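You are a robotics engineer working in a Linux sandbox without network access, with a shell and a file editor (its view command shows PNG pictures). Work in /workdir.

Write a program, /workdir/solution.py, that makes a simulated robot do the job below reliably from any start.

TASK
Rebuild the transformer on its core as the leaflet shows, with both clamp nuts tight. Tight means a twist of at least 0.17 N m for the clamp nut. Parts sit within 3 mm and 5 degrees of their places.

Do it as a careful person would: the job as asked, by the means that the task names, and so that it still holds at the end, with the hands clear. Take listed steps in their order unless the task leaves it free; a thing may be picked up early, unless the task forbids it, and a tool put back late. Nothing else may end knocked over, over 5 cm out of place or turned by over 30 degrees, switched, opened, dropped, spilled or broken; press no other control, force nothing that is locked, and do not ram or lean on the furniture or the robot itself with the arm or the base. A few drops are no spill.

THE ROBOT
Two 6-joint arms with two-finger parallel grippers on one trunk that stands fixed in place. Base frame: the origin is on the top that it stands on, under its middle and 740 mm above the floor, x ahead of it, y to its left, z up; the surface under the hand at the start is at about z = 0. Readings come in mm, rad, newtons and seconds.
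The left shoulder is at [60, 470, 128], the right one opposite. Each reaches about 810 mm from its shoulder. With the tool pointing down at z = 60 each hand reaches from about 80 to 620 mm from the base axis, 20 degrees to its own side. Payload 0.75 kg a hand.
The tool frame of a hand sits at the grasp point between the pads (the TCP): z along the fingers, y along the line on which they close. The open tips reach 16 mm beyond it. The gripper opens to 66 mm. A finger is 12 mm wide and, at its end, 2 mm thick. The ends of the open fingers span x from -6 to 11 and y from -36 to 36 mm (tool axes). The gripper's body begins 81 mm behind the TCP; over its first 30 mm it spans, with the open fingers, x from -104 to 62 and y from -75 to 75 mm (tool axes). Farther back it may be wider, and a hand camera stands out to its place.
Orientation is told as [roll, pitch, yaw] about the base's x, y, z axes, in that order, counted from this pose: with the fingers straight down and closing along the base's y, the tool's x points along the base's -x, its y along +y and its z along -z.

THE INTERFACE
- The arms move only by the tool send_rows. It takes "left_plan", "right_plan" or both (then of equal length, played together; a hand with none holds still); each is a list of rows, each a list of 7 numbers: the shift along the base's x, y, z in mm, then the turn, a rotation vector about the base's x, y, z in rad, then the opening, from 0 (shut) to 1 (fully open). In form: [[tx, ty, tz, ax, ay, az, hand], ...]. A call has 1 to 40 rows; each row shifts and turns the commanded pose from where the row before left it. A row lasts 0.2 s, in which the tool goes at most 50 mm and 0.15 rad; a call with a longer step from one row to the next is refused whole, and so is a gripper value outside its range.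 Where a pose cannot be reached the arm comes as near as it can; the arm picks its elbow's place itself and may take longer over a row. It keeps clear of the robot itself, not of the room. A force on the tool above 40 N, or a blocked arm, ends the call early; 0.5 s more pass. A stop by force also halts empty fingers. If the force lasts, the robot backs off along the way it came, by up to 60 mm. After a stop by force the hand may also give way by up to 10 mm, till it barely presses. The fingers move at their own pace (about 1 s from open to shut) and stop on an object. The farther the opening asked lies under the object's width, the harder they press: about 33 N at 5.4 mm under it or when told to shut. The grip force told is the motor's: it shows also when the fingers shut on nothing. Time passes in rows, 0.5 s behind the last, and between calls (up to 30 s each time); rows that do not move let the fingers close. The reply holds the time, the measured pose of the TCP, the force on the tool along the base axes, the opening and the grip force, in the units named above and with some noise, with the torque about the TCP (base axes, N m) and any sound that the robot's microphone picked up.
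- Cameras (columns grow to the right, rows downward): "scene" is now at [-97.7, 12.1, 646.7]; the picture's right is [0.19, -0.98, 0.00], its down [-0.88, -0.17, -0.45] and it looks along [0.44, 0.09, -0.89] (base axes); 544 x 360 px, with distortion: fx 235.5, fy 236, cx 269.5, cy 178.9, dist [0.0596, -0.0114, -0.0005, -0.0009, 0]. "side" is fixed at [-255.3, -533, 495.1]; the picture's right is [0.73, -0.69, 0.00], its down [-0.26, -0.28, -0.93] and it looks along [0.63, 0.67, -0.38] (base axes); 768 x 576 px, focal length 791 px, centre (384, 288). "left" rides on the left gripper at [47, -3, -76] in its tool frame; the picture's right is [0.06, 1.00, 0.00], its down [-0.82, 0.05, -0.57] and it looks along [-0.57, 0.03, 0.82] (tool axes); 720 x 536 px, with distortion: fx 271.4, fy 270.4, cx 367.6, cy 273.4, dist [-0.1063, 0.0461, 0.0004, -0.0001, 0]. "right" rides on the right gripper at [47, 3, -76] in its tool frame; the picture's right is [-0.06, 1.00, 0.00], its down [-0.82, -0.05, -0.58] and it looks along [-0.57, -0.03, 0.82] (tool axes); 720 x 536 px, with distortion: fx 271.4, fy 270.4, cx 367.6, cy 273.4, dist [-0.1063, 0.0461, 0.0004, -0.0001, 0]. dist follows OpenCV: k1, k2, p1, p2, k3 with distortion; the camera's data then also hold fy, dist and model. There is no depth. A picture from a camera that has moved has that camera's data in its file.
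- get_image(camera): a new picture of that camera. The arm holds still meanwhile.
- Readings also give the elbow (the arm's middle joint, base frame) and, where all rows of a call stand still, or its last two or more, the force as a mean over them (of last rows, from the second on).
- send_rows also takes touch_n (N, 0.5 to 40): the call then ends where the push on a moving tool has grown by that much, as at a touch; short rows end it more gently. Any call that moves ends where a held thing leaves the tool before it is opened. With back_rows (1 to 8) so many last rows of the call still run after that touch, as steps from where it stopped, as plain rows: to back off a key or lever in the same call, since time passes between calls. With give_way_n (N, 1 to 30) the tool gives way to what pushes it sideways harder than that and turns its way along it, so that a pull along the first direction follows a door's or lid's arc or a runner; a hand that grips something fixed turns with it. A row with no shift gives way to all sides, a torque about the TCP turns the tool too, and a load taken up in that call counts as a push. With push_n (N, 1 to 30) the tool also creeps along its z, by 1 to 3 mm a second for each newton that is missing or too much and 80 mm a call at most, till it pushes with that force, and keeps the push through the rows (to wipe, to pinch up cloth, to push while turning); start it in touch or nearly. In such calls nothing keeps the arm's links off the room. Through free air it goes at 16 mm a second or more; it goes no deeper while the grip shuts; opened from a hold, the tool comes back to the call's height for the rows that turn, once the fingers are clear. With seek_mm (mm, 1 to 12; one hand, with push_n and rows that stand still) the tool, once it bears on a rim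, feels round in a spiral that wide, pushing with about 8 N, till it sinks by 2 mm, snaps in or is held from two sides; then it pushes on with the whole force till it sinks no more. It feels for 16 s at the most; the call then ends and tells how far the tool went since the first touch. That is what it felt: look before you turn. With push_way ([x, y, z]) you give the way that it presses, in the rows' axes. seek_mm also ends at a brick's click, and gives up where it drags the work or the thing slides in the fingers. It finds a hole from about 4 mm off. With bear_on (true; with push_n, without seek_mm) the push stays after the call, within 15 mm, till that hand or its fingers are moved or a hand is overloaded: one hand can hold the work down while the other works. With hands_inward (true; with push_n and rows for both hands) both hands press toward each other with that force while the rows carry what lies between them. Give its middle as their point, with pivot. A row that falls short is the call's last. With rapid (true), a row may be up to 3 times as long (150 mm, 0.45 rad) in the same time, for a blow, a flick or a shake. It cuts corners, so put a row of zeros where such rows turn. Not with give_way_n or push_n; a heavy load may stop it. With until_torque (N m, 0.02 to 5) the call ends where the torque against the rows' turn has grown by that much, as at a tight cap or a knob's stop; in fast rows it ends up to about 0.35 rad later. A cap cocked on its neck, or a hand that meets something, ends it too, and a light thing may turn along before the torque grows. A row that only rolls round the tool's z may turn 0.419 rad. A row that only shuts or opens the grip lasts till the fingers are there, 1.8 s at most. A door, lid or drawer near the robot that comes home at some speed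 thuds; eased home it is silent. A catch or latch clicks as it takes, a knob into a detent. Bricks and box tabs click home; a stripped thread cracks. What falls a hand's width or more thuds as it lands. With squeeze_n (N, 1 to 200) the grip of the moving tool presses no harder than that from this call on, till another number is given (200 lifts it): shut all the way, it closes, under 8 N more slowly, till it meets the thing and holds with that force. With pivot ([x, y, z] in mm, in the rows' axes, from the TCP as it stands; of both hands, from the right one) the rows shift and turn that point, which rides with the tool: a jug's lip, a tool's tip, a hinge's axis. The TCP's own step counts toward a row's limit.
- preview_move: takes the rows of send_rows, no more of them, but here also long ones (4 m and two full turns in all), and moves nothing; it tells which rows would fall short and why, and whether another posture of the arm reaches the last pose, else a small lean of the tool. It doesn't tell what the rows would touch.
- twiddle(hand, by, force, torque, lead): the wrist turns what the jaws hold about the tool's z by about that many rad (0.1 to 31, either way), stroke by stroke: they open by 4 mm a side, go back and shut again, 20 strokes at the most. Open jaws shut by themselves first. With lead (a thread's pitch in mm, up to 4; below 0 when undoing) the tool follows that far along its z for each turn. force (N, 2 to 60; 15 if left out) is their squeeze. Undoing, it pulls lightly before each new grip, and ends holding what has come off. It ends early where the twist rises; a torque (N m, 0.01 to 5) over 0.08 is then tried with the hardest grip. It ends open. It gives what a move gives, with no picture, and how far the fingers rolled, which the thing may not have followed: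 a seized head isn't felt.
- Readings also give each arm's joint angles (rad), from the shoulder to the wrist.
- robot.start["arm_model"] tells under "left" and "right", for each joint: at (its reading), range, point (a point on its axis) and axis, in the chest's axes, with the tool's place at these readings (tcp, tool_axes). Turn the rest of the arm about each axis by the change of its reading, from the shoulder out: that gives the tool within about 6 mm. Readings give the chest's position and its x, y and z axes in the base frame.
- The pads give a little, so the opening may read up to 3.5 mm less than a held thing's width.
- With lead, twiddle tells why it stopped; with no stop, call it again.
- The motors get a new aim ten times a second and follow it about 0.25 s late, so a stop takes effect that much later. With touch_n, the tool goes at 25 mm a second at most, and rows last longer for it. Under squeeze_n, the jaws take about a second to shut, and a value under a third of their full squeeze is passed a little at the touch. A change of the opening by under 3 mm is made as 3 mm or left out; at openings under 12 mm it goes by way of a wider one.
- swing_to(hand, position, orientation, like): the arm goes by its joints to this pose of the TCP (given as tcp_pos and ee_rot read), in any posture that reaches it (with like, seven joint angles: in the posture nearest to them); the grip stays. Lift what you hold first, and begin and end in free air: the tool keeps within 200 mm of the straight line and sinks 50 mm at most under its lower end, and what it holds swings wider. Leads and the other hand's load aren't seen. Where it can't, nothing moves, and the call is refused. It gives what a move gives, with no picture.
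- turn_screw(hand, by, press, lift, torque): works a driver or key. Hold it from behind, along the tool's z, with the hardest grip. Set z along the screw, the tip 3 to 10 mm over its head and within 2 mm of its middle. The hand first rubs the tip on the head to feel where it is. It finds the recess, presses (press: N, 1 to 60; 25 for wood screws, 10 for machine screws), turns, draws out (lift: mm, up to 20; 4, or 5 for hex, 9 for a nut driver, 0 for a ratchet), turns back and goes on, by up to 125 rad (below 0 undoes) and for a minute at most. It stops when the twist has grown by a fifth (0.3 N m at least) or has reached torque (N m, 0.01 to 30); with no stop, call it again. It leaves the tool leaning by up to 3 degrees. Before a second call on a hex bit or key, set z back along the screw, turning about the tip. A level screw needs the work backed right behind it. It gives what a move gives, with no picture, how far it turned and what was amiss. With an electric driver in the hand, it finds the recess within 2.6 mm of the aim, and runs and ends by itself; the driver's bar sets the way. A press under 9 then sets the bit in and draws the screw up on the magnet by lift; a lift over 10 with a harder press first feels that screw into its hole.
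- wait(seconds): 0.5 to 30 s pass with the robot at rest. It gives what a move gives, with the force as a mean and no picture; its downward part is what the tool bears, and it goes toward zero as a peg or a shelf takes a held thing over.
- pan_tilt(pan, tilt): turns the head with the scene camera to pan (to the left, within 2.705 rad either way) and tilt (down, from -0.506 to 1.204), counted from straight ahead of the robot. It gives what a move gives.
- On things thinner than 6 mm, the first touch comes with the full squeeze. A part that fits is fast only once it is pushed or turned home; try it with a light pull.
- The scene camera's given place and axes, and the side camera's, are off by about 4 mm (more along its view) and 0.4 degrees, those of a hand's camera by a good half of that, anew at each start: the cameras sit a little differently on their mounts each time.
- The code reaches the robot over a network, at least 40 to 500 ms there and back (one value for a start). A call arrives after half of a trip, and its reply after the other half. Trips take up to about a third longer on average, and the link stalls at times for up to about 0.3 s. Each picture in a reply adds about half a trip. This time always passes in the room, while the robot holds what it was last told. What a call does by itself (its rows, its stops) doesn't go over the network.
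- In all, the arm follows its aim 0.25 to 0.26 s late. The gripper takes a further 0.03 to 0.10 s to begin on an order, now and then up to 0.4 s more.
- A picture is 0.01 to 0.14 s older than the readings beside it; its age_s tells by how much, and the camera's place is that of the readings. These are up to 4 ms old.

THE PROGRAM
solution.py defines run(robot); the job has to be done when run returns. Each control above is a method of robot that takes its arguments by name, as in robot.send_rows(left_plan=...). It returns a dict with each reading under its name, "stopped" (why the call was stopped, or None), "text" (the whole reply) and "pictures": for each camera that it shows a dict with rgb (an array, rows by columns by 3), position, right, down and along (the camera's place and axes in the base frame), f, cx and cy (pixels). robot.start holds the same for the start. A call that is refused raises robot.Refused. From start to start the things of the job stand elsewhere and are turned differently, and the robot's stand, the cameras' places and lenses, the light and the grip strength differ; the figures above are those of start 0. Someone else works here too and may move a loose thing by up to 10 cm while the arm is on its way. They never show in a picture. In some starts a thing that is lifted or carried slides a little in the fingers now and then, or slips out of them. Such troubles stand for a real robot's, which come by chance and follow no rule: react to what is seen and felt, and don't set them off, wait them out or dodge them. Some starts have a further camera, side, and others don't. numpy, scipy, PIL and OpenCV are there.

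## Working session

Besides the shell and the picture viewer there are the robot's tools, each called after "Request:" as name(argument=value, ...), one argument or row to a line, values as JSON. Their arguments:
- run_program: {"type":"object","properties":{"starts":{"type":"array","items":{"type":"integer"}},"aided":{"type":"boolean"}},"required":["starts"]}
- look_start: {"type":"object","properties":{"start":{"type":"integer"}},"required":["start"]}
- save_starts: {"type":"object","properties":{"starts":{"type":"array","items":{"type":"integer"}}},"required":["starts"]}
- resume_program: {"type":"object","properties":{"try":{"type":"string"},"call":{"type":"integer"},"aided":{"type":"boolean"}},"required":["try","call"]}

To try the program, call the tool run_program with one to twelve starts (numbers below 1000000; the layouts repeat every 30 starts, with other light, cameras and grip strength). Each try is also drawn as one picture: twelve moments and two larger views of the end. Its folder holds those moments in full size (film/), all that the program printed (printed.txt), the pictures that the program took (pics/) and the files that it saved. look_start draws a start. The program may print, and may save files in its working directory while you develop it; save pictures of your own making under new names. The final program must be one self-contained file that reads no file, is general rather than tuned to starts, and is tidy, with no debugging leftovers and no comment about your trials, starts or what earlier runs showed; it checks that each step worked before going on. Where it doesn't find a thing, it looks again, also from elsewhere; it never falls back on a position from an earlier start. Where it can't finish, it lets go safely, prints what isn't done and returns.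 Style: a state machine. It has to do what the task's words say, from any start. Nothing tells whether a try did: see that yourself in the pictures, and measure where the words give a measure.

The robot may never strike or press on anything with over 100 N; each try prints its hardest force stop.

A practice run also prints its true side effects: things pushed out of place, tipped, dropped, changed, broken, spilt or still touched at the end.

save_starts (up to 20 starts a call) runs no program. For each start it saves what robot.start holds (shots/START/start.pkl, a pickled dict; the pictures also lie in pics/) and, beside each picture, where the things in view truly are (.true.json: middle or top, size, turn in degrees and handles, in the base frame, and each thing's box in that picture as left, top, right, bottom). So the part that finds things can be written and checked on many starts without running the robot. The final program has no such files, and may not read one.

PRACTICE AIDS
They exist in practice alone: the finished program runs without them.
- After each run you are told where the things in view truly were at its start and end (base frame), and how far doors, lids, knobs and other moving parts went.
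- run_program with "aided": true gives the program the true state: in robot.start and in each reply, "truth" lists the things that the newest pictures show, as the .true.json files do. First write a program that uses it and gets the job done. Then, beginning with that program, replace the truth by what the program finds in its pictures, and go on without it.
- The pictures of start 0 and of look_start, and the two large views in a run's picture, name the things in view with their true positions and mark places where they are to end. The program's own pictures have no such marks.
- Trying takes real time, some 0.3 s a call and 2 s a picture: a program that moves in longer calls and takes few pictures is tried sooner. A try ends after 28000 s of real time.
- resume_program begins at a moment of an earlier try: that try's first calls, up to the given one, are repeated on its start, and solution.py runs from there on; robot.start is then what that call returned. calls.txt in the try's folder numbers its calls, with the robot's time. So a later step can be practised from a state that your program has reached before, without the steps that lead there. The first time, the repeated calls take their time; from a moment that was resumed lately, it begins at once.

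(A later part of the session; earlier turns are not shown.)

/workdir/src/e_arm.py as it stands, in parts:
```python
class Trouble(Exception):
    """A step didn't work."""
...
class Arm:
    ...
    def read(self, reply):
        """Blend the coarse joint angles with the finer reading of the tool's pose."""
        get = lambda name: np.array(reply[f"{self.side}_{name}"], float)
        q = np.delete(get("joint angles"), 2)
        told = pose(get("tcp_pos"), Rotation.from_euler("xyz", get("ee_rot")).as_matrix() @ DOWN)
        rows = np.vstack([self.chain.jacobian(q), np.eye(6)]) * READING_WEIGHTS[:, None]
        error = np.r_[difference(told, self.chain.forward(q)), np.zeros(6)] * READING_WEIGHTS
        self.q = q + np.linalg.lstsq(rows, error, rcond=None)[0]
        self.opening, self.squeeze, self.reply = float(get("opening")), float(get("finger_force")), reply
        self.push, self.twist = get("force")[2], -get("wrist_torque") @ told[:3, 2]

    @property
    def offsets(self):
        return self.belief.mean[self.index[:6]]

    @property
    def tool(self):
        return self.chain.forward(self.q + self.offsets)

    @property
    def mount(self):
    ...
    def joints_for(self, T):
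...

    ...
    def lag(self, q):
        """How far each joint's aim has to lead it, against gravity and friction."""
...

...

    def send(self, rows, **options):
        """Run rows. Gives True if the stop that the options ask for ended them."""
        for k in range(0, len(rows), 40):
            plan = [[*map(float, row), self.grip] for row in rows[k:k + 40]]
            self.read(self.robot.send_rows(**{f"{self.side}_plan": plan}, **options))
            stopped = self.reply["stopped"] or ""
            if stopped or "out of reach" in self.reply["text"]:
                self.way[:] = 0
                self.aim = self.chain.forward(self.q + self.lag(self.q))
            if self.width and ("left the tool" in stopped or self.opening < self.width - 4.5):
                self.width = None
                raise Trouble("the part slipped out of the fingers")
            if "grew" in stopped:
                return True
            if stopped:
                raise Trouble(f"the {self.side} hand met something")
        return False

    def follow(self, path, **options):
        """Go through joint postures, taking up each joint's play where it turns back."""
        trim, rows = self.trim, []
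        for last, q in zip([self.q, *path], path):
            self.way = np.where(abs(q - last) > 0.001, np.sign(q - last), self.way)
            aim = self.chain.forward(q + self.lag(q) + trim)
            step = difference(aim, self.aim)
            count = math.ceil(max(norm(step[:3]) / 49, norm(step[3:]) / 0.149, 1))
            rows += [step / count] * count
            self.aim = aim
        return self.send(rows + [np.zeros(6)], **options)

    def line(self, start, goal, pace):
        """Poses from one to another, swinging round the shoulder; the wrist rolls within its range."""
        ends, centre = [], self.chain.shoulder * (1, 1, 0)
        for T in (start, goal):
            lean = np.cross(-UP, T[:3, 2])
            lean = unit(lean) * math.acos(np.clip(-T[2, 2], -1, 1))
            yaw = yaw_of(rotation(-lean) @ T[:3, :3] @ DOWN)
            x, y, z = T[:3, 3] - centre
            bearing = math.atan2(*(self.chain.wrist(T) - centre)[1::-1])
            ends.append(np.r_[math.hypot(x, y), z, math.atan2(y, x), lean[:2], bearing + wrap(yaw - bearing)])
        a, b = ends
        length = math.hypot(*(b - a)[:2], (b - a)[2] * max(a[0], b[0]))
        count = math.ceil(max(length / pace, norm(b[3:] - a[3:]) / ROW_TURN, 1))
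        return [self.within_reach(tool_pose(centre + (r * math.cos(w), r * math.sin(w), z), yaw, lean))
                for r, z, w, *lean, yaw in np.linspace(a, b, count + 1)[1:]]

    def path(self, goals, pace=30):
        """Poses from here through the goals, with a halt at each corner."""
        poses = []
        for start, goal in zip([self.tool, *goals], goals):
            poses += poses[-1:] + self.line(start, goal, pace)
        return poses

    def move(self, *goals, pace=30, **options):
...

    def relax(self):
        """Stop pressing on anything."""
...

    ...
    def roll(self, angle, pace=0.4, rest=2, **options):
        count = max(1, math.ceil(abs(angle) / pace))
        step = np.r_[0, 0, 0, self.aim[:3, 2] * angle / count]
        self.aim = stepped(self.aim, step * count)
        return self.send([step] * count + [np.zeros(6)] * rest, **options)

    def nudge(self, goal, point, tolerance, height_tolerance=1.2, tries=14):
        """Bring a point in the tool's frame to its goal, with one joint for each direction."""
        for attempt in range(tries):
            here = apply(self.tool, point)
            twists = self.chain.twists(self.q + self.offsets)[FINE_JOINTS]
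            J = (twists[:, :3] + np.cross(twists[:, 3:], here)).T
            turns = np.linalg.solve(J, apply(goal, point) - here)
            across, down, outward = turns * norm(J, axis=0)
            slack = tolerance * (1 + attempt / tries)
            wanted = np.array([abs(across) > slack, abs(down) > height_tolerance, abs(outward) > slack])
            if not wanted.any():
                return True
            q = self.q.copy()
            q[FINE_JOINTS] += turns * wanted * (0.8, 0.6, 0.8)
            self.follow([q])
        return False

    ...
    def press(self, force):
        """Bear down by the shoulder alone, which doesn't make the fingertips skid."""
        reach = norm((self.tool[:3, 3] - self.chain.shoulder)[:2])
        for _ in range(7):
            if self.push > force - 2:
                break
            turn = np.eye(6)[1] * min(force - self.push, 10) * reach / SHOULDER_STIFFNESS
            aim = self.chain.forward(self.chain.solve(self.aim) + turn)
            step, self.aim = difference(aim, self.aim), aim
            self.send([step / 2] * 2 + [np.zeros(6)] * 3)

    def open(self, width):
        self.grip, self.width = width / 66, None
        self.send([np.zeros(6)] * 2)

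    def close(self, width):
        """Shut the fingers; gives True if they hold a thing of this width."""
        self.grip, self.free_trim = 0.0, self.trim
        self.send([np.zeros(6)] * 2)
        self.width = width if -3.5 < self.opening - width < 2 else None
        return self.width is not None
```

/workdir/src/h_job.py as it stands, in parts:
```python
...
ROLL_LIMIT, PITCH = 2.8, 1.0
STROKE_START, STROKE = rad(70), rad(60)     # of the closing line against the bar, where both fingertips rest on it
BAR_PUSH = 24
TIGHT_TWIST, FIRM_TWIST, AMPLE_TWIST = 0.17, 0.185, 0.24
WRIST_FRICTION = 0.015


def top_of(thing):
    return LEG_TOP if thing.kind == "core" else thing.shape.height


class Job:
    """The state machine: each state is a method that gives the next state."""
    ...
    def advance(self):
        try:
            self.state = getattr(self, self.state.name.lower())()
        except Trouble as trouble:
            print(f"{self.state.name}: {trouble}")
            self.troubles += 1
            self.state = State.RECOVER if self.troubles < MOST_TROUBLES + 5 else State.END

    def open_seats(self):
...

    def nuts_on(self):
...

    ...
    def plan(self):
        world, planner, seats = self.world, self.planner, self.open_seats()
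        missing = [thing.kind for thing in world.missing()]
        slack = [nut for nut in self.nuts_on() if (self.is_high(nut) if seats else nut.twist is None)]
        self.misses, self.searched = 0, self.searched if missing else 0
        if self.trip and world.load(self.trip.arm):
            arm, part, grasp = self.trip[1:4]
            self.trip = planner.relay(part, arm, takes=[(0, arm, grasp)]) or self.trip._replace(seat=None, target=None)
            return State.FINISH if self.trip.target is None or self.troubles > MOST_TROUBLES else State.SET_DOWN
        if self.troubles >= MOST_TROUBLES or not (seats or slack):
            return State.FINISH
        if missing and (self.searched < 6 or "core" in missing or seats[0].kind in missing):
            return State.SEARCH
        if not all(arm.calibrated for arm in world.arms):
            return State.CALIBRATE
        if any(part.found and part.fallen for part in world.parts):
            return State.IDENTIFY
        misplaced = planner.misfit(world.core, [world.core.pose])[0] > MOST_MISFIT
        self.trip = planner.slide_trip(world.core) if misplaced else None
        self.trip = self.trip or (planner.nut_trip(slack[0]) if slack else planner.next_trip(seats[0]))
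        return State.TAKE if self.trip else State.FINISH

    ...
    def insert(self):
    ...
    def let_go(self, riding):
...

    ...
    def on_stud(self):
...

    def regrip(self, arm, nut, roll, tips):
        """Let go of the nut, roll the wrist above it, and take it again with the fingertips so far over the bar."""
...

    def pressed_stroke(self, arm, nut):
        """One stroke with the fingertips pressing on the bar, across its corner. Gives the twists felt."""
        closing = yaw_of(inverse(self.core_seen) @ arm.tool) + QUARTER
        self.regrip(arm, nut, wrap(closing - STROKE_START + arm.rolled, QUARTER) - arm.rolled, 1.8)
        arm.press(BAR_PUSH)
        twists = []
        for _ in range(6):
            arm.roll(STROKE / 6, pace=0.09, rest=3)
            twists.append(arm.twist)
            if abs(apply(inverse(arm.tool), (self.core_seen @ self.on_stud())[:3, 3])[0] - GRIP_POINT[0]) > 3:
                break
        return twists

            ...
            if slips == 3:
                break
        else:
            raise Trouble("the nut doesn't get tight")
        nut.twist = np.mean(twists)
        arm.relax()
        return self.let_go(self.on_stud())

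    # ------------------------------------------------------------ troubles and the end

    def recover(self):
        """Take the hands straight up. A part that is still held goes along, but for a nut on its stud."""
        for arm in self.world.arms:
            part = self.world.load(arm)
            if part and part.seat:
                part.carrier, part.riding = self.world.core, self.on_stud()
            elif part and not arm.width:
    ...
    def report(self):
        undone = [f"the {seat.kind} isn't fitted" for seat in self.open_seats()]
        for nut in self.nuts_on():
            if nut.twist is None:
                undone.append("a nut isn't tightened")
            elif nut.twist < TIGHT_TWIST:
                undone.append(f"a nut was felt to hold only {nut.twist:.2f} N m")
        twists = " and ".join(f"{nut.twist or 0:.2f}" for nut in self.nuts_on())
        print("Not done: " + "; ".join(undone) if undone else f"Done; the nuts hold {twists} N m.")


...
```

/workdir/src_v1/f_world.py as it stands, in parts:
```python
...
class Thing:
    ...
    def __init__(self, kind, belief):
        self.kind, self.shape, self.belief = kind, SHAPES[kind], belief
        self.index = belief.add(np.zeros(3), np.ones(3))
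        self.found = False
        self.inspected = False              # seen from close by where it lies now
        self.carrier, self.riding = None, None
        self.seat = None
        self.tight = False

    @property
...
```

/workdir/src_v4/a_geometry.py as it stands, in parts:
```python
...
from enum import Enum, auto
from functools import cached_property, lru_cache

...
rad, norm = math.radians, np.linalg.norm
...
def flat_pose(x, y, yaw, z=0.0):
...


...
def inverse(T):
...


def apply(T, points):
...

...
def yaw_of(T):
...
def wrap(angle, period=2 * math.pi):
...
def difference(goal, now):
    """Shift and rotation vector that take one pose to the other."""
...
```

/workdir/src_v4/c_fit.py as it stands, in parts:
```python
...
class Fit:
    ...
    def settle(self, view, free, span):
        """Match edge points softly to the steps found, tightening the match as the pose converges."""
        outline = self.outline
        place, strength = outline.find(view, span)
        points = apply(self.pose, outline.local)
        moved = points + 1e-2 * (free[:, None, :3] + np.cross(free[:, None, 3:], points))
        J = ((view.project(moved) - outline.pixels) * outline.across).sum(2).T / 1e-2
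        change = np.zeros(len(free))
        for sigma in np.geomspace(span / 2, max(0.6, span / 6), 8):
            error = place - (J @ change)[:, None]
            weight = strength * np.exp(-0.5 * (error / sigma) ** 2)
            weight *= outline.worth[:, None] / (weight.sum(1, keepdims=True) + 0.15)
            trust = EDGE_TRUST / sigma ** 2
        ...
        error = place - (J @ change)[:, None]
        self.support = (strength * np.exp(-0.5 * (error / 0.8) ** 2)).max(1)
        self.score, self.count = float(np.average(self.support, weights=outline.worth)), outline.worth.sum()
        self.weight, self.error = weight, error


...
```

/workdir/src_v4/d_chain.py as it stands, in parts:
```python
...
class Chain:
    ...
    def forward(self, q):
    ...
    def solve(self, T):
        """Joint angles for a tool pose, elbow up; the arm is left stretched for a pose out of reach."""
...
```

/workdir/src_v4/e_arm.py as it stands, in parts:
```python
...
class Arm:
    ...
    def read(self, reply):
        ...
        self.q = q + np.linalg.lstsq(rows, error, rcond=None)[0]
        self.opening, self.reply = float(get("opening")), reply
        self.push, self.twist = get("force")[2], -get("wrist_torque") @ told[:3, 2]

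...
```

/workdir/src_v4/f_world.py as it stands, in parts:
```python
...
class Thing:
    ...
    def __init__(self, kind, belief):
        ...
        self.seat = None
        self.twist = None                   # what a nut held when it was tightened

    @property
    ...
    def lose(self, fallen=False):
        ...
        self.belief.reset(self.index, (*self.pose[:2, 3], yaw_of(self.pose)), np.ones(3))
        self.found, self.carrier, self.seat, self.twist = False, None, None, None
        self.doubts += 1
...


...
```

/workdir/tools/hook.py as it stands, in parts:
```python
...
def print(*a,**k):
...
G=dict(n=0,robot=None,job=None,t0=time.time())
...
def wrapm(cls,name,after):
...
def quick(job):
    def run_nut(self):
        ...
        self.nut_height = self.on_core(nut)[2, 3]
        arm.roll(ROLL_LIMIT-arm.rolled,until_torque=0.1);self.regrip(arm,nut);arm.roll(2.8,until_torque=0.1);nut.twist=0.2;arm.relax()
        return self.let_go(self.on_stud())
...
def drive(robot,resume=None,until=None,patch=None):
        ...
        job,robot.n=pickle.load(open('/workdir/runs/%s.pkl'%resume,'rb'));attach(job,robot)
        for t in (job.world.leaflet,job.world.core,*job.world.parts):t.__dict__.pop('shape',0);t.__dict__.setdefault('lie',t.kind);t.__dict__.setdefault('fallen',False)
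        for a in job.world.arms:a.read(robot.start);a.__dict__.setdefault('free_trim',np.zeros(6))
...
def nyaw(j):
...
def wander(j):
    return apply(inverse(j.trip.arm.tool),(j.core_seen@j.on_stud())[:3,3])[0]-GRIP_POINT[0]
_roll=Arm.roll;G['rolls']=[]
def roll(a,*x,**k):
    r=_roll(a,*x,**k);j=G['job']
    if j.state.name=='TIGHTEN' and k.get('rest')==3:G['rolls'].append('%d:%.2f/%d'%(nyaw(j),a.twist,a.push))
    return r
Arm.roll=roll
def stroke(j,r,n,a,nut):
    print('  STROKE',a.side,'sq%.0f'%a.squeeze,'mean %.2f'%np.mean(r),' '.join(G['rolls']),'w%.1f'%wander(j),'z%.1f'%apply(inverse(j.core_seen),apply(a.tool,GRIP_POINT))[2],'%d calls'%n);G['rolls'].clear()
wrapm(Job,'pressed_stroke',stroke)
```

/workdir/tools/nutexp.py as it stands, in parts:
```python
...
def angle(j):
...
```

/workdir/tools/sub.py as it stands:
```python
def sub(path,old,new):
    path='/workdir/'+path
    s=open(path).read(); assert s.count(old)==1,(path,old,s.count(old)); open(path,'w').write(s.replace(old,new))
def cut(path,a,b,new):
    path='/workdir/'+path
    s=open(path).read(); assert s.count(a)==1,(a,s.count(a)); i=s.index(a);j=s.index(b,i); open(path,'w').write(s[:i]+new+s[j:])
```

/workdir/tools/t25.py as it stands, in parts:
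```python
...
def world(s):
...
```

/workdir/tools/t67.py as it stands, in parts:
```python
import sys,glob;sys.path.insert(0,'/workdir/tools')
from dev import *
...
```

```bash
cd /workdir && cat > /tmp/ed.py <<'E'
import sys;sys.path.insert(0,'/workdir/tools')
from sub import *
cut('src/h_job.py','    def pressed_stroke(self, arm, nut):','    # ------------------------------------------------------------ troubles','''    def is_centred(self, arm):
        """Where the pads slip on a nut, the hand wanders off its middle."""
        return abs(apply(inverse(arm.tool), (self.core_seen @ self.on_stud())[:3, 3])[0] - GRIP_POINT[0]) < 2.5

    def holds(self, arm, nut, twist):
        """Turn the nut on till it resists with this twist; gives False if it doesn't come to that."""
        self.regrip(arm, nut, -1.5 - arm.rolled, 3.3)
        while arm.rolled < 1.5 and self.is_centred(arm):
            arm.relax()
            if arm.roll(0.6, pace=0.07, until_torque=twist):
                return True
        return False

    def pressed_stroke(self, arm, nut):
        """Turn the nut on while the fingertips hold the bar down, which takes the load off it."""
        closing = yaw_of(inverse(self.core_seen) @ arm.tool) + QUARTER
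        self.regrip(arm, nut, wrap(closing - STROKE_START + arm.rolled, QUARTER) - arm.rolled, 0.8)
        arm.press(BAR_PUSH)
        for _ in range(5):
            if self.is_centred(arm):
                arm.roll(STROKE / 5, pace=0.1, rest=3)

    def tighten(self):
        """A weak grip barely gives the twist that is asked for, so two pressed strokes add to it."""
        arm, nut = self.trip.arm, self.trip.thing
        if not any(self.holds(arm, nut, SNUG_TWIST) for _ in range(4)):
            raise Trouble("the nut doesn't get snug")
        for _ in range(2):
            self.pressed_stroke(arm, nut)
        if not any(self.holds(arm, nut, TIGHT_TWIST) for _ in range(3)):
            raise Trouble("the nut doesn't hold the twist")
        nut.twist = TIGHT_TWIST
        arm.relax()
        return self.let_go(self.on_stud())

''')
sub('src/h_job.py','BAR_PUSH = 24','BAR_PUSH = 18')
sub('src/h_job.py','STROKE_START, STROKE = rad(70), rad(60) ','STROKE_START, STROKE = rad(72), rad(55) ')
sub('src/h_job.py','''TIGHT_TWIST, FIRM_TWIST, AMPLE_TWIST = 0.17, 0.185, 0.24
WRIST_FRICTION = 0.015
''','''SNUG_TWIST, TIGHT_TWIST = 0.15, 0.175
''')
cut('tools/hook.py','_roll=Arm.roll','wrapm(Job,\'pressed_stroke\'','''_roll=Arm.roll;G['rolls']=[]
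def roll(a,*x,**k):
    j=G['job'];r0=a.rolled;y0=nyaw(j) if j.state.name=='TIGHTEN' else 0;r=_roll(a,*x,**k)
    if j.state.name=='TIGHTEN' and k.get('pace'):G['rolls'].append('%d>%d:%.2f/%d'%(y0,nyaw(j),a.twist,a.push)+('S%.0f'%np.degrees(a.rolled-r0) if r else ''))
    return r
Arm.roll=roll
def stroke(j,r,n,a,nut,*x):
    print('  STROKE',a.side,'sq%.0f'%a.squeeze,x or 'pressed',r,' '.join(G['rolls']),'w%.1f'%wander(j),'z%.1f'%apply(inverse(j.core_seen),apply(a.tool,GRIP_POINT))[2],'%d calls'%n);G['rolls'].clear()
wrapm(Job,'holds',stroke)
''')
E
python /tmp/ed.py; cat > solution.py <<'E'
import sys; sys.path.insert(0,'/workdir/tools')
from hook import *
def patch(j):
    for n in j.nuts_on():n.twist=None
_t=Job.tighten
def tighten(j):
    arm,nut=j.trip.arm,j.trip.thing;lg=j.let_go;j.let_go=lambda r:r
    r=_t(j);del j.let_go
    for t in (0.175,0.19,0.21,0.23):j.holds(arm,nut,t)
    arm.relax();return j.let_go(r)
Job.tighten=tighten
def run(robot):
    drive(robot,resume='033_start21/ck594_TIGHTEN',patch=patch)
E
tail -22 tools/hook.py
```

```text
            attach(job,None)
            st=job.world.stand;pickle.dump((job,robot.n),open('ck%d_%s.pkl'%(robot.n,job.state.name),'wb'));attach(job,robot)
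        print('==',job.state.name,'call',robot.n,'%.0fs'%(time.time()-G['t0']),'t=%.0f'%max(a.reply['t'] for a in job.world.arms),(t.arm.side,t.thing.lie,'slide'*t.sliding,t.thing.pose[:2,3].round(),'lean %.0f'%np.degrees(lean_of(t.grasp.pose)),'seat' if t.seat else t.target[:2,3].round(),'%.1f'%t.cost) if job.state.name=='TAKE' else '')
        job.advance()
    job.report();builtins.print('real %.0f s'%(time.time()-G['t0']))
    return job
def nyaw(j):
    arm=j.trip.arm;S=j.core_seen@pose((j.trip.seat.x,0,104));T=arm.reply.get('truth') or []
    ny=[t['yaw'] for t in T if 'nut' in t['name'] and norm(np.array(t['centre'])-S[:3,3])<25];c=[t['yaw'] for t in T if 'core' in t['name']]
    return (ny[0]-c[0]+720)%360 if ny and c else -1
def wander(j):
    return apply(inverse(j.trip.arm.tool),(j.core_seen@j.on_stud())[:3,3])[0]-GRIP_POINT[0]
_roll=Arm.roll;G['rolls']=[]
def roll(a,*x,**k):
    j=G['job'];r0=a.rolled;y0=nyaw(j) if j.state.name=='TIGHTEN' else 0;r=_roll(a,*x,**k)
    if j.state.name=='TIGHTEN' and k.get('pace'):G['rolls'].append('%d>%d:%.2f/%d'%(y0,nyaw(j),a.twist,a.push)+('S%.0f'%np.degrees(a.rolled-r0) if r else ''))
    return r
Arm.roll=roll
def stroke(j,r,n,a,nut,*x):
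    print('  STROKE',a.side,'sq%.0f'%a.squeeze,x or 'pressed',r,' '.join(G['rolls']),'w%.1f'%wander(j),'z%.1f'%apply(inverse(j.core_seen),apply(a.tool,GRIP_POINT))[2],'%d calls'%n);G['rolls'].clear()
wrapm(Job,'holds',stroke)
wrapm(Job,'pressed_stroke',stroke)
```

Request:
resume_program(
  try="033_start21",
  call=594,
  aided=true,
)

```text
start 21: the program ran to its end; ended at 1335 s after 275 calls; force stops 0; side effects: none; picture: runs/040_start21/film.png
truly, at the start (base frame, mm): transformer core middle [332.0, -25.0, 53.0], turned -84.0 degrees; bare winding middle [333.0, 136.0, 10.0], turned 133.0 degrees; taped winding middle [403.0, -191.0, 10.0], turned -54.0 degrees; iron yoke middle [151.0, -50.0, 8.0], turned 89.0 degrees; clamp bar middle [433.0, 34.0, 5.0], turned -90.0 degrees; small iron shunt middle [207.0, -168.0, 5.0], turned 59.0 degrees; small iron shunt middle [479.0, -107.0, 5.0], turned -81.0 degrees; clamp nut middle [230.0, 3.0, 7.0], turned -104.0 degrees; clamp nut middle [234.0, -47.0, 7.0], turned 103.0 degrees; leaflet middle [620.0, -23.0, 133.0], turned -89.0 degrees
truly, at the end (base frame, mm): transformer core middle [332.0, -24.0, 53.0], turned -85.0 degrees; bare winding middle [333.0, -25.0, 33.0], turned 95.0 degrees; taped winding middle [332.0, -24.0, 61.0], turned 96.0 degrees; iron yoke middle [333.0, -24.0, 79.0], turned 95.0 degrees; clamp bar middle [332.0, -25.0, 92.0], turned -85.0 degrees; small iron shunt middle [334.0, -48.0, 47.0], turned 95.0 degrees; small iron shunt middle [331.0, 0.0, 47.0], turned -85.0 degrees; clamp nut middle [326.0, 43.0, 104.0], turned 92.0 degrees; clamp nut middle [338.0, -92.0, 104.0], turned 89.0 degrees
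c869 Done; the nuts hold 0.17 and 0.17 N m.
real 619 s
```

```bash
cd /workdir && grep "STROKE\|==\|press \|!!" runs/040_start21/dev.txt | cut -c1-200
```

```text
== TIGHTEN call 594 1s t=916 
  STROKE right sq22 (0.15,) True 347>314:0.08/0 314>281:0.09/-1 281>252:0.17/-5 252>247:-0.14/-1S8 w-0.5 z98.8 15 calls
    press 2 calls [341.5 -90.9 113.4] F [ -8 -11  19] lead [-4. 23. -5.  9. -9. 13.] tilt [0.3 0. ]
  STROKE right sq22 pressed None 247>237:0.13/18 237>226:0.19/20 226>215:0.25/19 215>204:0.18/19 204>193:0.14/18 w0.2 z95.5 17 calls
    press 2 calls [341.8 -91.  113.4] F [ -8 -12  19] lead [ -3.  27. -11.   6.  -4.  17.] tilt [0.5 0.5]
  STROKE right sq22 pressed None 193>191:0.15/21 191>182:0.11/17 182>174:0.16/16 w2.7 z95.8 19 calls
  STROKE right sq22 (0.175,) True 174>174:-0.17/0S11 w-0.1 z99.8 12 calls
  STROKE right sq22 (0.175,) True 174>174:-0.15/0S14 w0.9 z99.5 14 calls
  STROKE right sq22 (0.19,) False 174>174:0.12/4 w-6.8 z98.8 12 calls
  STROKE right sq22 (0.21,) False 174>174:0.14/3 w-6.4 z98.6 10 calls
  STROKE right sq22 (0.23,) False 174>174:0.21/0 174>174:0.14/0 174>174:0.20/2 w3.6 z100.0 17 calls
== CHECK call 714 268s t=1093 
== PLAN call 715 270s t=1093 
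== TAKE call 715 270s t=1093 ('left', 'nut', '', array([327.,  43.]), 'lean 0', 'seat', '0.2')
== RUN_NUT call 727 285s t=1114 
== TIGHTEN call 728 287s t=1115 
  STROKE left sq22 (0.15,) True 258>258:0.19/0 258>258:-0.21/0S17 w2.6 z100.0 13 calls
    press 3 calls [327.5  41.4 113.1] F [-6  8 24] lead [ -6.  33. -16.  10.  -4. -23.] tilt [ 0.5 -0.4]
  STROKE left sq21 pressed None 258>248:0.15/25 248>238:0.16/23 238>230:0.28/24 230>221:0.25/27 221>217:0.21/24 w-1.7 z95.2 18 calls
    press 3 calls [327.3  40.9 112.9] F [-8 11 21] lead [ -5.  33. -16.  13.   0. -28.] tilt [ 0.7 -0.3]
  STROKE left sq22 pressed None 217>207:0.17/26 207>197:0.30/24 197>186:0.26/24 186>178:0.26/25 178>176:0.27/24 w-1.4 z95.1 21 calls
  STROKE left sq22 (0.175,) True 176>176:-0.15/0S20 w-2.7 z99.6 13 calls
  STROKE left sq23 (0.175,) True 176>176:0.19/0 176>176:0.07/-2 176>176:-0.12/0S15 w2.1 z103.4 17 calls
  STROKE left sq22 (0.19,) True 176>176:-0.05/2S32 w-4.7 z100.7 17 calls
  STROKE left sq22 (0.21,) False 176>176:0.16/0 176>176:0.19/0 176>176:0.12/-1 176>176:0.18/4 w5.0 z102.8 19 calls
  STROKE left sq22 (0.23,) False 177>177:0.12/0 177>177:0.13/-4 177>177:0.16/-2 w2.7 z105.6 17 calls
== CHECK call 867 615s t=1330 
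== PLAN call 868 617s t=1330 
== FINISH call 868 617s t=1330 
!! Done; the nuts hold 0.17 and 0.17 N m.
```

```bash
cd /workdir && cat > /tmp/ed.py <<'E'
import sys;sys.path.insert(0,'/workdir/tools')
from sub import *
cut('src/h_job.py','    def holds(self, arm, nut, twist):','    # ------------------------------------------------------------ troubles','''    def turn_to(self, arm, nut, twist):
        """Turn the nut on in short strokes till it has resisted three of them with this twist."""
        resisted = 0
        for stroke in range(50):
            if stroke == 0 or arm.rolled > ROLL_LIMIT - 0.2 or not self.is_centred(arm):
                self.regrip(arm, nut, -1.5 - arm.rolled, 3.3)
            arm.roll(0.2, pace=0.1, rest=4)
            resisted += arm.twist - WRIST_FRICTION > twist
            if resisted == 3:
                return
        raise Trouble(f"the nut doesn't hold {twist} N m")

    def turn_pressed(self, arm, nut):
        """Turn the nut on while the fingertips hold the bar down and so take the load off it. Gives the angle."""
        closing = yaw_of(inverse(self.core_seen) @ arm.tool) + QUARTER
        self.regrip(arm, nut, wrap(closing - PRESSED_FROM + arm.rolled, QUARTER) - arm.rolled, 0.8)
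        arm.press(BAR_PUSH)
        start = arm.rolled
        for _ in range(5):
            if self.is_centred(arm):
                arm.roll((PRESSED_FROM - PRESSED_TO) / 5, pace=0.1, rest=3)
        return arm.rolled - start

    def tighten(self):
        """A weak grip barely gives the twist that is asked for, so some pressed strokes add to it."""
        arm, nut = self.trip.arm, self.trip.thing
        self.turn_to(arm, nut, SNUG_TWIST)
        turned = 0
        for _ in range(4):
            if turned < PRESSED_TURN:
                turned += self.turn_pressed(arm, nut)
        self.turn_to(arm, nut, TIGHT_TWIST)
        nut.tight = True
        arm.relax()
        return self.let_go(self.on_stud())

''')
cut('src/h_job.py','STROKE_START, STROKE','\n\n\ndef top_of','''PRESSED_FROM, PRESSED_TO = rad(72), rad(17)     # the closing line's angles to the bar with both fingertips on it
BAR_PUSH, PRESSED_TURN = 18, rad(95)
SNUG_TWIST, TIGHT_TWIST, WRIST_FRICTION = 0.145, 0.17, 0.01''')
sub('src/h_job.py','nut.twist is None)]','not nut.tight)]')
cut('src/h_job.py','        for nut in self.nuts_on():\n            if nut.twist is None','\n\n\ndef run(robot)','''        undone += ["a nut isn't tight" for nut in self.nuts_on() if not nut.tight]
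        print("Not done: " + "; ".join(undone) if undone else "Done: all parts are seated and both nuts are tight.")''')
sub('src/f_world.py',"        self.twist = None                   # what a nut held when it was tightened\n","        self.tight = False\n")
sub('src/f_world.py',"self.found, self.carrier, self.seat, self.twist = False, None, None, None","self.found, self.carrier, self.seat, self.tight = False, None, None, False")
sub('src/e_arm.py','''        self.opening, self.squeeze, self.reply = float(get("opening")), float(get("finger_force")), reply
''','''        self.opening, self.reply = float(get("opening")), reply
''')
cut('tools/hook.py','def stroke(j,r,n',"wrapm(Job,'pressed_stroke',stroke)",'''def stroke(j,r,n,a,nut,*x):
    print('  STROKE',a.side,'sq%.0f'%a.reply[a.side+'_finger_force'],x or 'pressed',' '.join(G['rolls']),'w%.1f'%wander(j),'z%.1f'%apply(inverse(j.core_seen),apply(a.tool,GRIP_POINT))[2],'%d calls'%n);G['rolls'].clear()
wrapm(Job,'turn_to',stroke)
''')
sub('tools/hook.py',"wrapm(Job,'pressed_stroke',stroke)","wrapm(Job,'turn_pressed',stroke)")
sub('tools/hook.py',"'%d>%d:%.2f/%d'%(y0,nyaw(j),a.twist,a.push)","'%d:%.2f'%(nyaw(j),a.twist)")
sub('tools/hook.py',"nut.twist=0.2","nut.tight=True")
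sub('tools/hook.py',"self.regrip(arm,nut);","self.regrip(arm,nut,-ROLL_LIMIT-arm.rolled,3.3);")
sub('tools/hook.py',"t.__dict__.setdefault('fallen',False)","t.__dict__.setdefault('fallen',False);t.__dict__.setdefault('tight',False)")
E
python /tmp/ed.py; sed -n 22,42p src/h_job.py; tail -12 src/h_job.py; grep -n "twist" src/h_job.py src/f_world.py | grep -v twists; cat tools/sub.py
```

```text
TAKEN_ERRORS = (1.5, 0.8, 2, 1, 2.5, 1)     # of a part's place in the fingers: before it has been seen there,
KEPT_ERRORS = (0.4, 0.4, 2, 0.5, 1.5, 0.5)  # since then,
SLID_ERRORS = (4, 0.8, 5, 1, 7, 1)          # and if it has slid
SEATED_ERRORS = (1.5, 1.5, 1.2, 1, 1, 1.5)
ON_STUD_ERRORS = (0.5, 0.5, 3, 0, 0, 0)
SEARCH_PLACES = [(420, 100), (420, -100), (450, 280), (450, -280), (200, 130), (200, -130), (600, 100), (600, -100),
                 (280, 400), (280, -400)]
ENTRY_OFFSETS = [(0, 0), (0, 0), (1, 0), (-1, 0), (0, 1), (0, -1), (0, 0)]
MOST_TROUBLES = 25
ROLL_LIMIT, PITCH = 2.8, 1.0
PRESSED_FROM, PRESSED_TO = rad(72), rad(17)     # the closing line's angles to the bar with both fingertips on it
BAR_PUSH, PRESSED_TURN = 18, rad(95)
SNUG_TWIST, TIGHT_TWIST, WRIST_FRICTION = 0.145, 0.17, 0.01


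def top_of(thing):
    return LEG_TOP if thing.kind == "core" else thing.shape.height


class Job:
                self.leave(arm, part, part.pose)
        self.make_room(None)
        return State.END

    def report(self):
        undone = [f"the {seat.kind} isn't fitted" for seat in self.open_seats()]
        undone += ["a nut isn't tight" for nut in self.nuts_on() if not nut.tight]
        print("Not done: " + "; ".join(undone) if undone else "Done: all parts are seated and both nuts are tight.")


def run(robot):
    Job(robot).run()
src/h_job.py:478:    def turn_to(self, arm, nut, twist):
src/h_job.py:479:        """Turn the nut on in short strokes till it has resisted three of them with this twist."""
src/h_job.py:485:            resisted += arm.twist - WRIST_FRICTION > twist
src/h_job.py:488:        raise Trouble(f"the nut doesn't hold {twist} N m")
src/h_job.py:502:        """A weak grip barely gives the twist that is asked for, so some pressed strokes add to it."""
def sub(path,old,new):
    path='/workdir/'+path
    s=open(path).read(); assert s.count(old)==1,(path,old,s.count(old)); open(path,'w').write(s.replace(old,new))
def cut(path,a,b,new):
    path='/workdir/'+path
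    s=open(path).read(); assert s.count(a)==1,(a,s.count(a)); i=s.index(a);j=s.index(b,i); open(path,'w').write(s[:i]+new+s[j:])
```

```bash
cd /workdir && cat > /tmp/ed.py <<'E'
import sys;sys.path.insert(0,'/workdir/tools')
from sub import *
cut('src/e_arm.py','    def send(self, rows, **options):','            stopped = self.reply["stopped"]','''    def send(self, aims, rest=1, row_turn=0.149, **options):
        """Command these poses in turn, and rest for some rows. Gives True at the stop that the options ask for."""
        rows = []
        for last, aim in zip([self.aim, *aims], aims):
            step = difference(aim, last)
            count = math.ceil(max(norm(step[:3]) / 49, norm(step[3:]) / row_turn, 1))
            rows += [step / count] * count
        rows += [np.zeros(6)] * rest
        for k in range(0, len(rows), 40):
            plan = [[*map(float, row), self.grip] for row in rows[k:k + 40]]
            self.read(self.robot.send_rows(**{f"{self.side}_plan": plan}, **options))
            self.aim = reduce(stepped, rows[k:k + 40], self.aim)
''')
cut('src/e_arm.py','    def follow(self, path, **options):','    def line(self','''    def follow(self, path):
        """Go through joint postures, taking up each joint's play where it turns back."""
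        trim, aims = self.trim, []
        for last, q in zip([self.q, *path], path):
            self.way = np.where(abs(q - last) > 0.001, np.sign(q - last), self.way)
            aims.append(self.chain.forward(q + self.lag(q) + trim))
        self.send(aims)

''')
cut('src/e_arm.py','    def path(self, goals, pace=30):','    @property\n    def rolled','''    def move(self, *goals, pace=30):
        """Go through the goals, with a halt at each corner."""
        poses = []
        for start, goal in zip([self.tool, *goals], goals):
            poses += poses[-1:] + self.line(start, goal, pace)
        self.follow([self.joints_for(T) for T in poses])

    def relax(self):
        """Stop pressing on anything."""
        self.way[:] = 0
        self.send([self.chain.forward(self.q + self.lag(self.q) + self.free_trim)])

''')
cut('src/e_arm.py','        count = max(1, math.ceil(abs(angle) / pace))','    def nudge(self','''        angles = np.linspace(0, angle, math.ceil(abs(angle) / pace) + 1)[1:]
        return self.send([self.aim @ flat_pose(0, 0, part) for part in angles], rest, 0.41, **options)

''')
cut('src/e_arm.py','            aim = self.chain.forward(self.chain.solve(self.aim) + turn)','    def open(self','''            self.send([self.chain.forward(self.chain.solve(self.aim) + share * turn) for share in (0.5, 1)], 3)

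''')
sub('src/e_arm.py','''        self.grip, self.width = width / 66, None
        self.send([np.zeros(6)] * 2)''','''        self.grip, self.width = width / 66, None
        self.send([], 2)''')
sub('src/e_arm.py','''        self.grip, self.free_trim = 0.0, self.trim
        self.send([np.zeros(6)] * 2)''','''        self.grip, self.free_trim = 0.0, self.trim
        self.send([], 2)''')
sub('src/a_geometry.py','cached_property, lru_cache','cached_property, lru_cache, reduce')
sub('src/h_job.py','        except Trouble as trouble:','        except (Trouble, self.world.robot.Refused) as trouble:')
sub('src/c_fit.py','''        self.support = (strength * np.exp(-0.5 * (error / 0.8) ** 2)).max(1)
        self.score, self.count = float(np.average(self.support, weights=outline.worth)), outline.worth.sum()
        self.weight, self.error = weight, error
''','''        self.support = (strength * np.exp(-0.5 * (error / 0.8) ** 2)).max(1)
        self.score, self.count = float(np.average(self.support, weights=outline.worth)), outline.worth.sum()
''')
E
python /tmp/ed.py; grep -n "\.path(\|\.send(\|\.follow(\|\.move(.*=" src/*.py tools/hook.py tools/lib.py | cut -c1-170; grep -n "weight\|\.error" tools/lib.py; sed -n 150,215p src/e_arm.py
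```

```text
src/e_arm.py:193:        self.send(aims)
src/e_arm.py:216:        self.follow([self.joints_for(T) for T in poses])
src/e_arm.py:221:        self.send([self.chain.forward(self.q + self.lag(self.q) + self.free_trim)])
src/e_arm.py:230:        return self.send([self.aim @ flat_pose(0, 0, part) for part in angles], rest, 0.41, **options)
src/e_arm.py:246:            self.follow([q])
src/e_arm.py:253:        self.follow([self.q + step * share for share in (0.5, 1)])
src/e_arm.py:270:            self.send([self.chain.forward(self.chain.solve(self.aim) + share * turn) for share in (0.5, 1)], 3)
src/e_arm.py:274:        self.send([], 2)
src/e_arm.py:279:        self.send([], 2)
src/h_job.py:283:            arm.move(arm.tool @ pose((0, 0, -30)), pace=8)
src/h_job.py:298:            arm.move(goal, pace=8)
    def lag(self, q):
        """How far each joint's aim has to lead it, against gravity and friction."""
        reach = norm((self.chain.wrist(self.chain.forward(q)) - self.chain.shoulder)[:2])
        sag = np.array([0, 3.3 - reach / 26, -3 - reach / 37, 0, 0, 0])
        friction = np.array([1.5, reach / 40, 6, 1.5, 2.5, 1.5])
        return (sag + self.way * friction) / 1000

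    @property
    def trim(self):
        """How much more the aim leads the joints now than lag expects."""
        return np.clip(self.chain.solve(self.aim) - self.q - self.lag(self.q), -TRIM_LIMIT, TRIM_LIMIT)

    def send(self, aims, rest=1, row_turn=0.149, **options):
        """Command these poses in turn, and rest for some rows. Gives True at the stop that the options ask for."""
        rows = []
        for last, aim in zip([self.aim, *aims], aims):
            step = difference(aim, last)
            count = math.ceil(max(norm(step[:3]) / 49, norm(step[3:]) / row_turn, 1))
            rows += [step / count] * count
        rows += [np.zeros(6)] * rest
        for k in range(0, len(rows), 40):
            plan = [[*map(float, row), self.grip] for row in rows[k:k + 40]]
            self.read(self.robot.send_rows(**{f"{self.side}_plan": plan}, **options))
            self.aim = reduce(stepped, rows[k:k + 40], self.aim)
            stopped = self.reply["stopped"] or ""
            if stopped or "out of reach" in self.reply["text"]:
                self.way[:] = 0
                self.aim = self.chain.forward(self.q + self.lag(self.q))
            if self.width and ("left the tool" in stopped or self.opening < self.width - 4.5):
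                self.width = None
                raise Trouble("the part slipped out of the fingers")
            if "grew" in stopped:
                return True
            if stopped:
                raise Trouble(f"the {self.side} hand met something")
        return False

    def follow(self, path):
        """Go through joint postures, taking up each joint's play where it turns back."""
        trim, aims = self.trim, []
        for last, q in zip([self.q, *path], path):
            self.way = np.where(abs(q - last) > 0.001, np.sign(q - last), self.way)
            aims.append(self.chain.forward(q + self.lag(q) + trim))
        self.send(aims)

    def line(self, start, goal, pace):
        """Poses from one to another, swinging round the shoulder; the wrist rolls within its range."""
        ends, centre = [], self.chain.shoulder * (1, 1, 0)
        for T in (start, goal):
            lean = np.cross(-UP, T[:3, 2])
            lean = unit(lean) * math.acos(np.clip(-T[2, 2], -1, 1))
            yaw = yaw_of(rotation(-lean) @ T[:3, :3] @ DOWN)
            x, y, z = T[:3, 3] - centre
            bearing = math.atan2(*(self.chain.wrist(T) - centre)[1::-1])
            ends.append(np.r_[math.hypot(x, y), z, math.atan2(y, x), lean[:2], bearing + wrap(yaw - bearing)])
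        a, b = ends
        length = math.hypot(*(b - a)[:2], (b - a)[2] * max(a[0], b[0]))
        count = math.ceil(max(length / pace, norm(b[3:] - a[3:]) / ROW_TURN, 1))
        return [self.within_reach(tool_pose(centre + (r * math.cos(w), r * math.sin(w), z), yaw, lean))
                for r, z, w, *lean, yaw in np.linspace(a, b, count + 1)[1:]]

    def move(self, *goals, pace=30):
        """Go through the goals, with a halt at each corner."""
        poses = []
        for start, goal in zip([self.tool, *goals], goals):
            poses += poses[-1:] + self.line(start, goal, pace)
```

```bash
cd /workdir && cat > solution.py <<'E'
import sys; sys.path.insert(0,'/workdir/tools')
from hook import *
S=dict(weak=None,test=False)
_send=Arm.send
def send(a,*x,**k):
    j=G['job']
    if j.state.name=='RUN_NUT' and S['weak'] is None and a.width:S['weak']=a.reply[a.side+'_finger_force']>30
    if S['weak']:k['squeeze_n']=21 if j.state.name=='TIGHTEN' and not S['test'] else 200
    return _send(a,*x,**k)
Arm.send=send
_t=Job.tighten
def tighten(j):
    if not S['test']:return _t(j)
    arm,nut=j.trip.arm,j.trip.thing
    print('  FULL GRIP TEST');j.turn_to(arm,nut,0.24);nut.tight=True;arm.relax();return j.let_go(j.on_stud())
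Job.tighten=tighten
_p=Job.plan
def plan(j):
    if S['weak'] and not S['test'] and not j.open_seats() and all(n.tight for n in j.nuts_on()):
        S['test']=True
        for n in j.nuts_on():n.tight=False
    return _p(j)
Job.plan=plan
def run(robot):
    drive(robot)
E
python -c "import solution"
```

```text
(no output)
```

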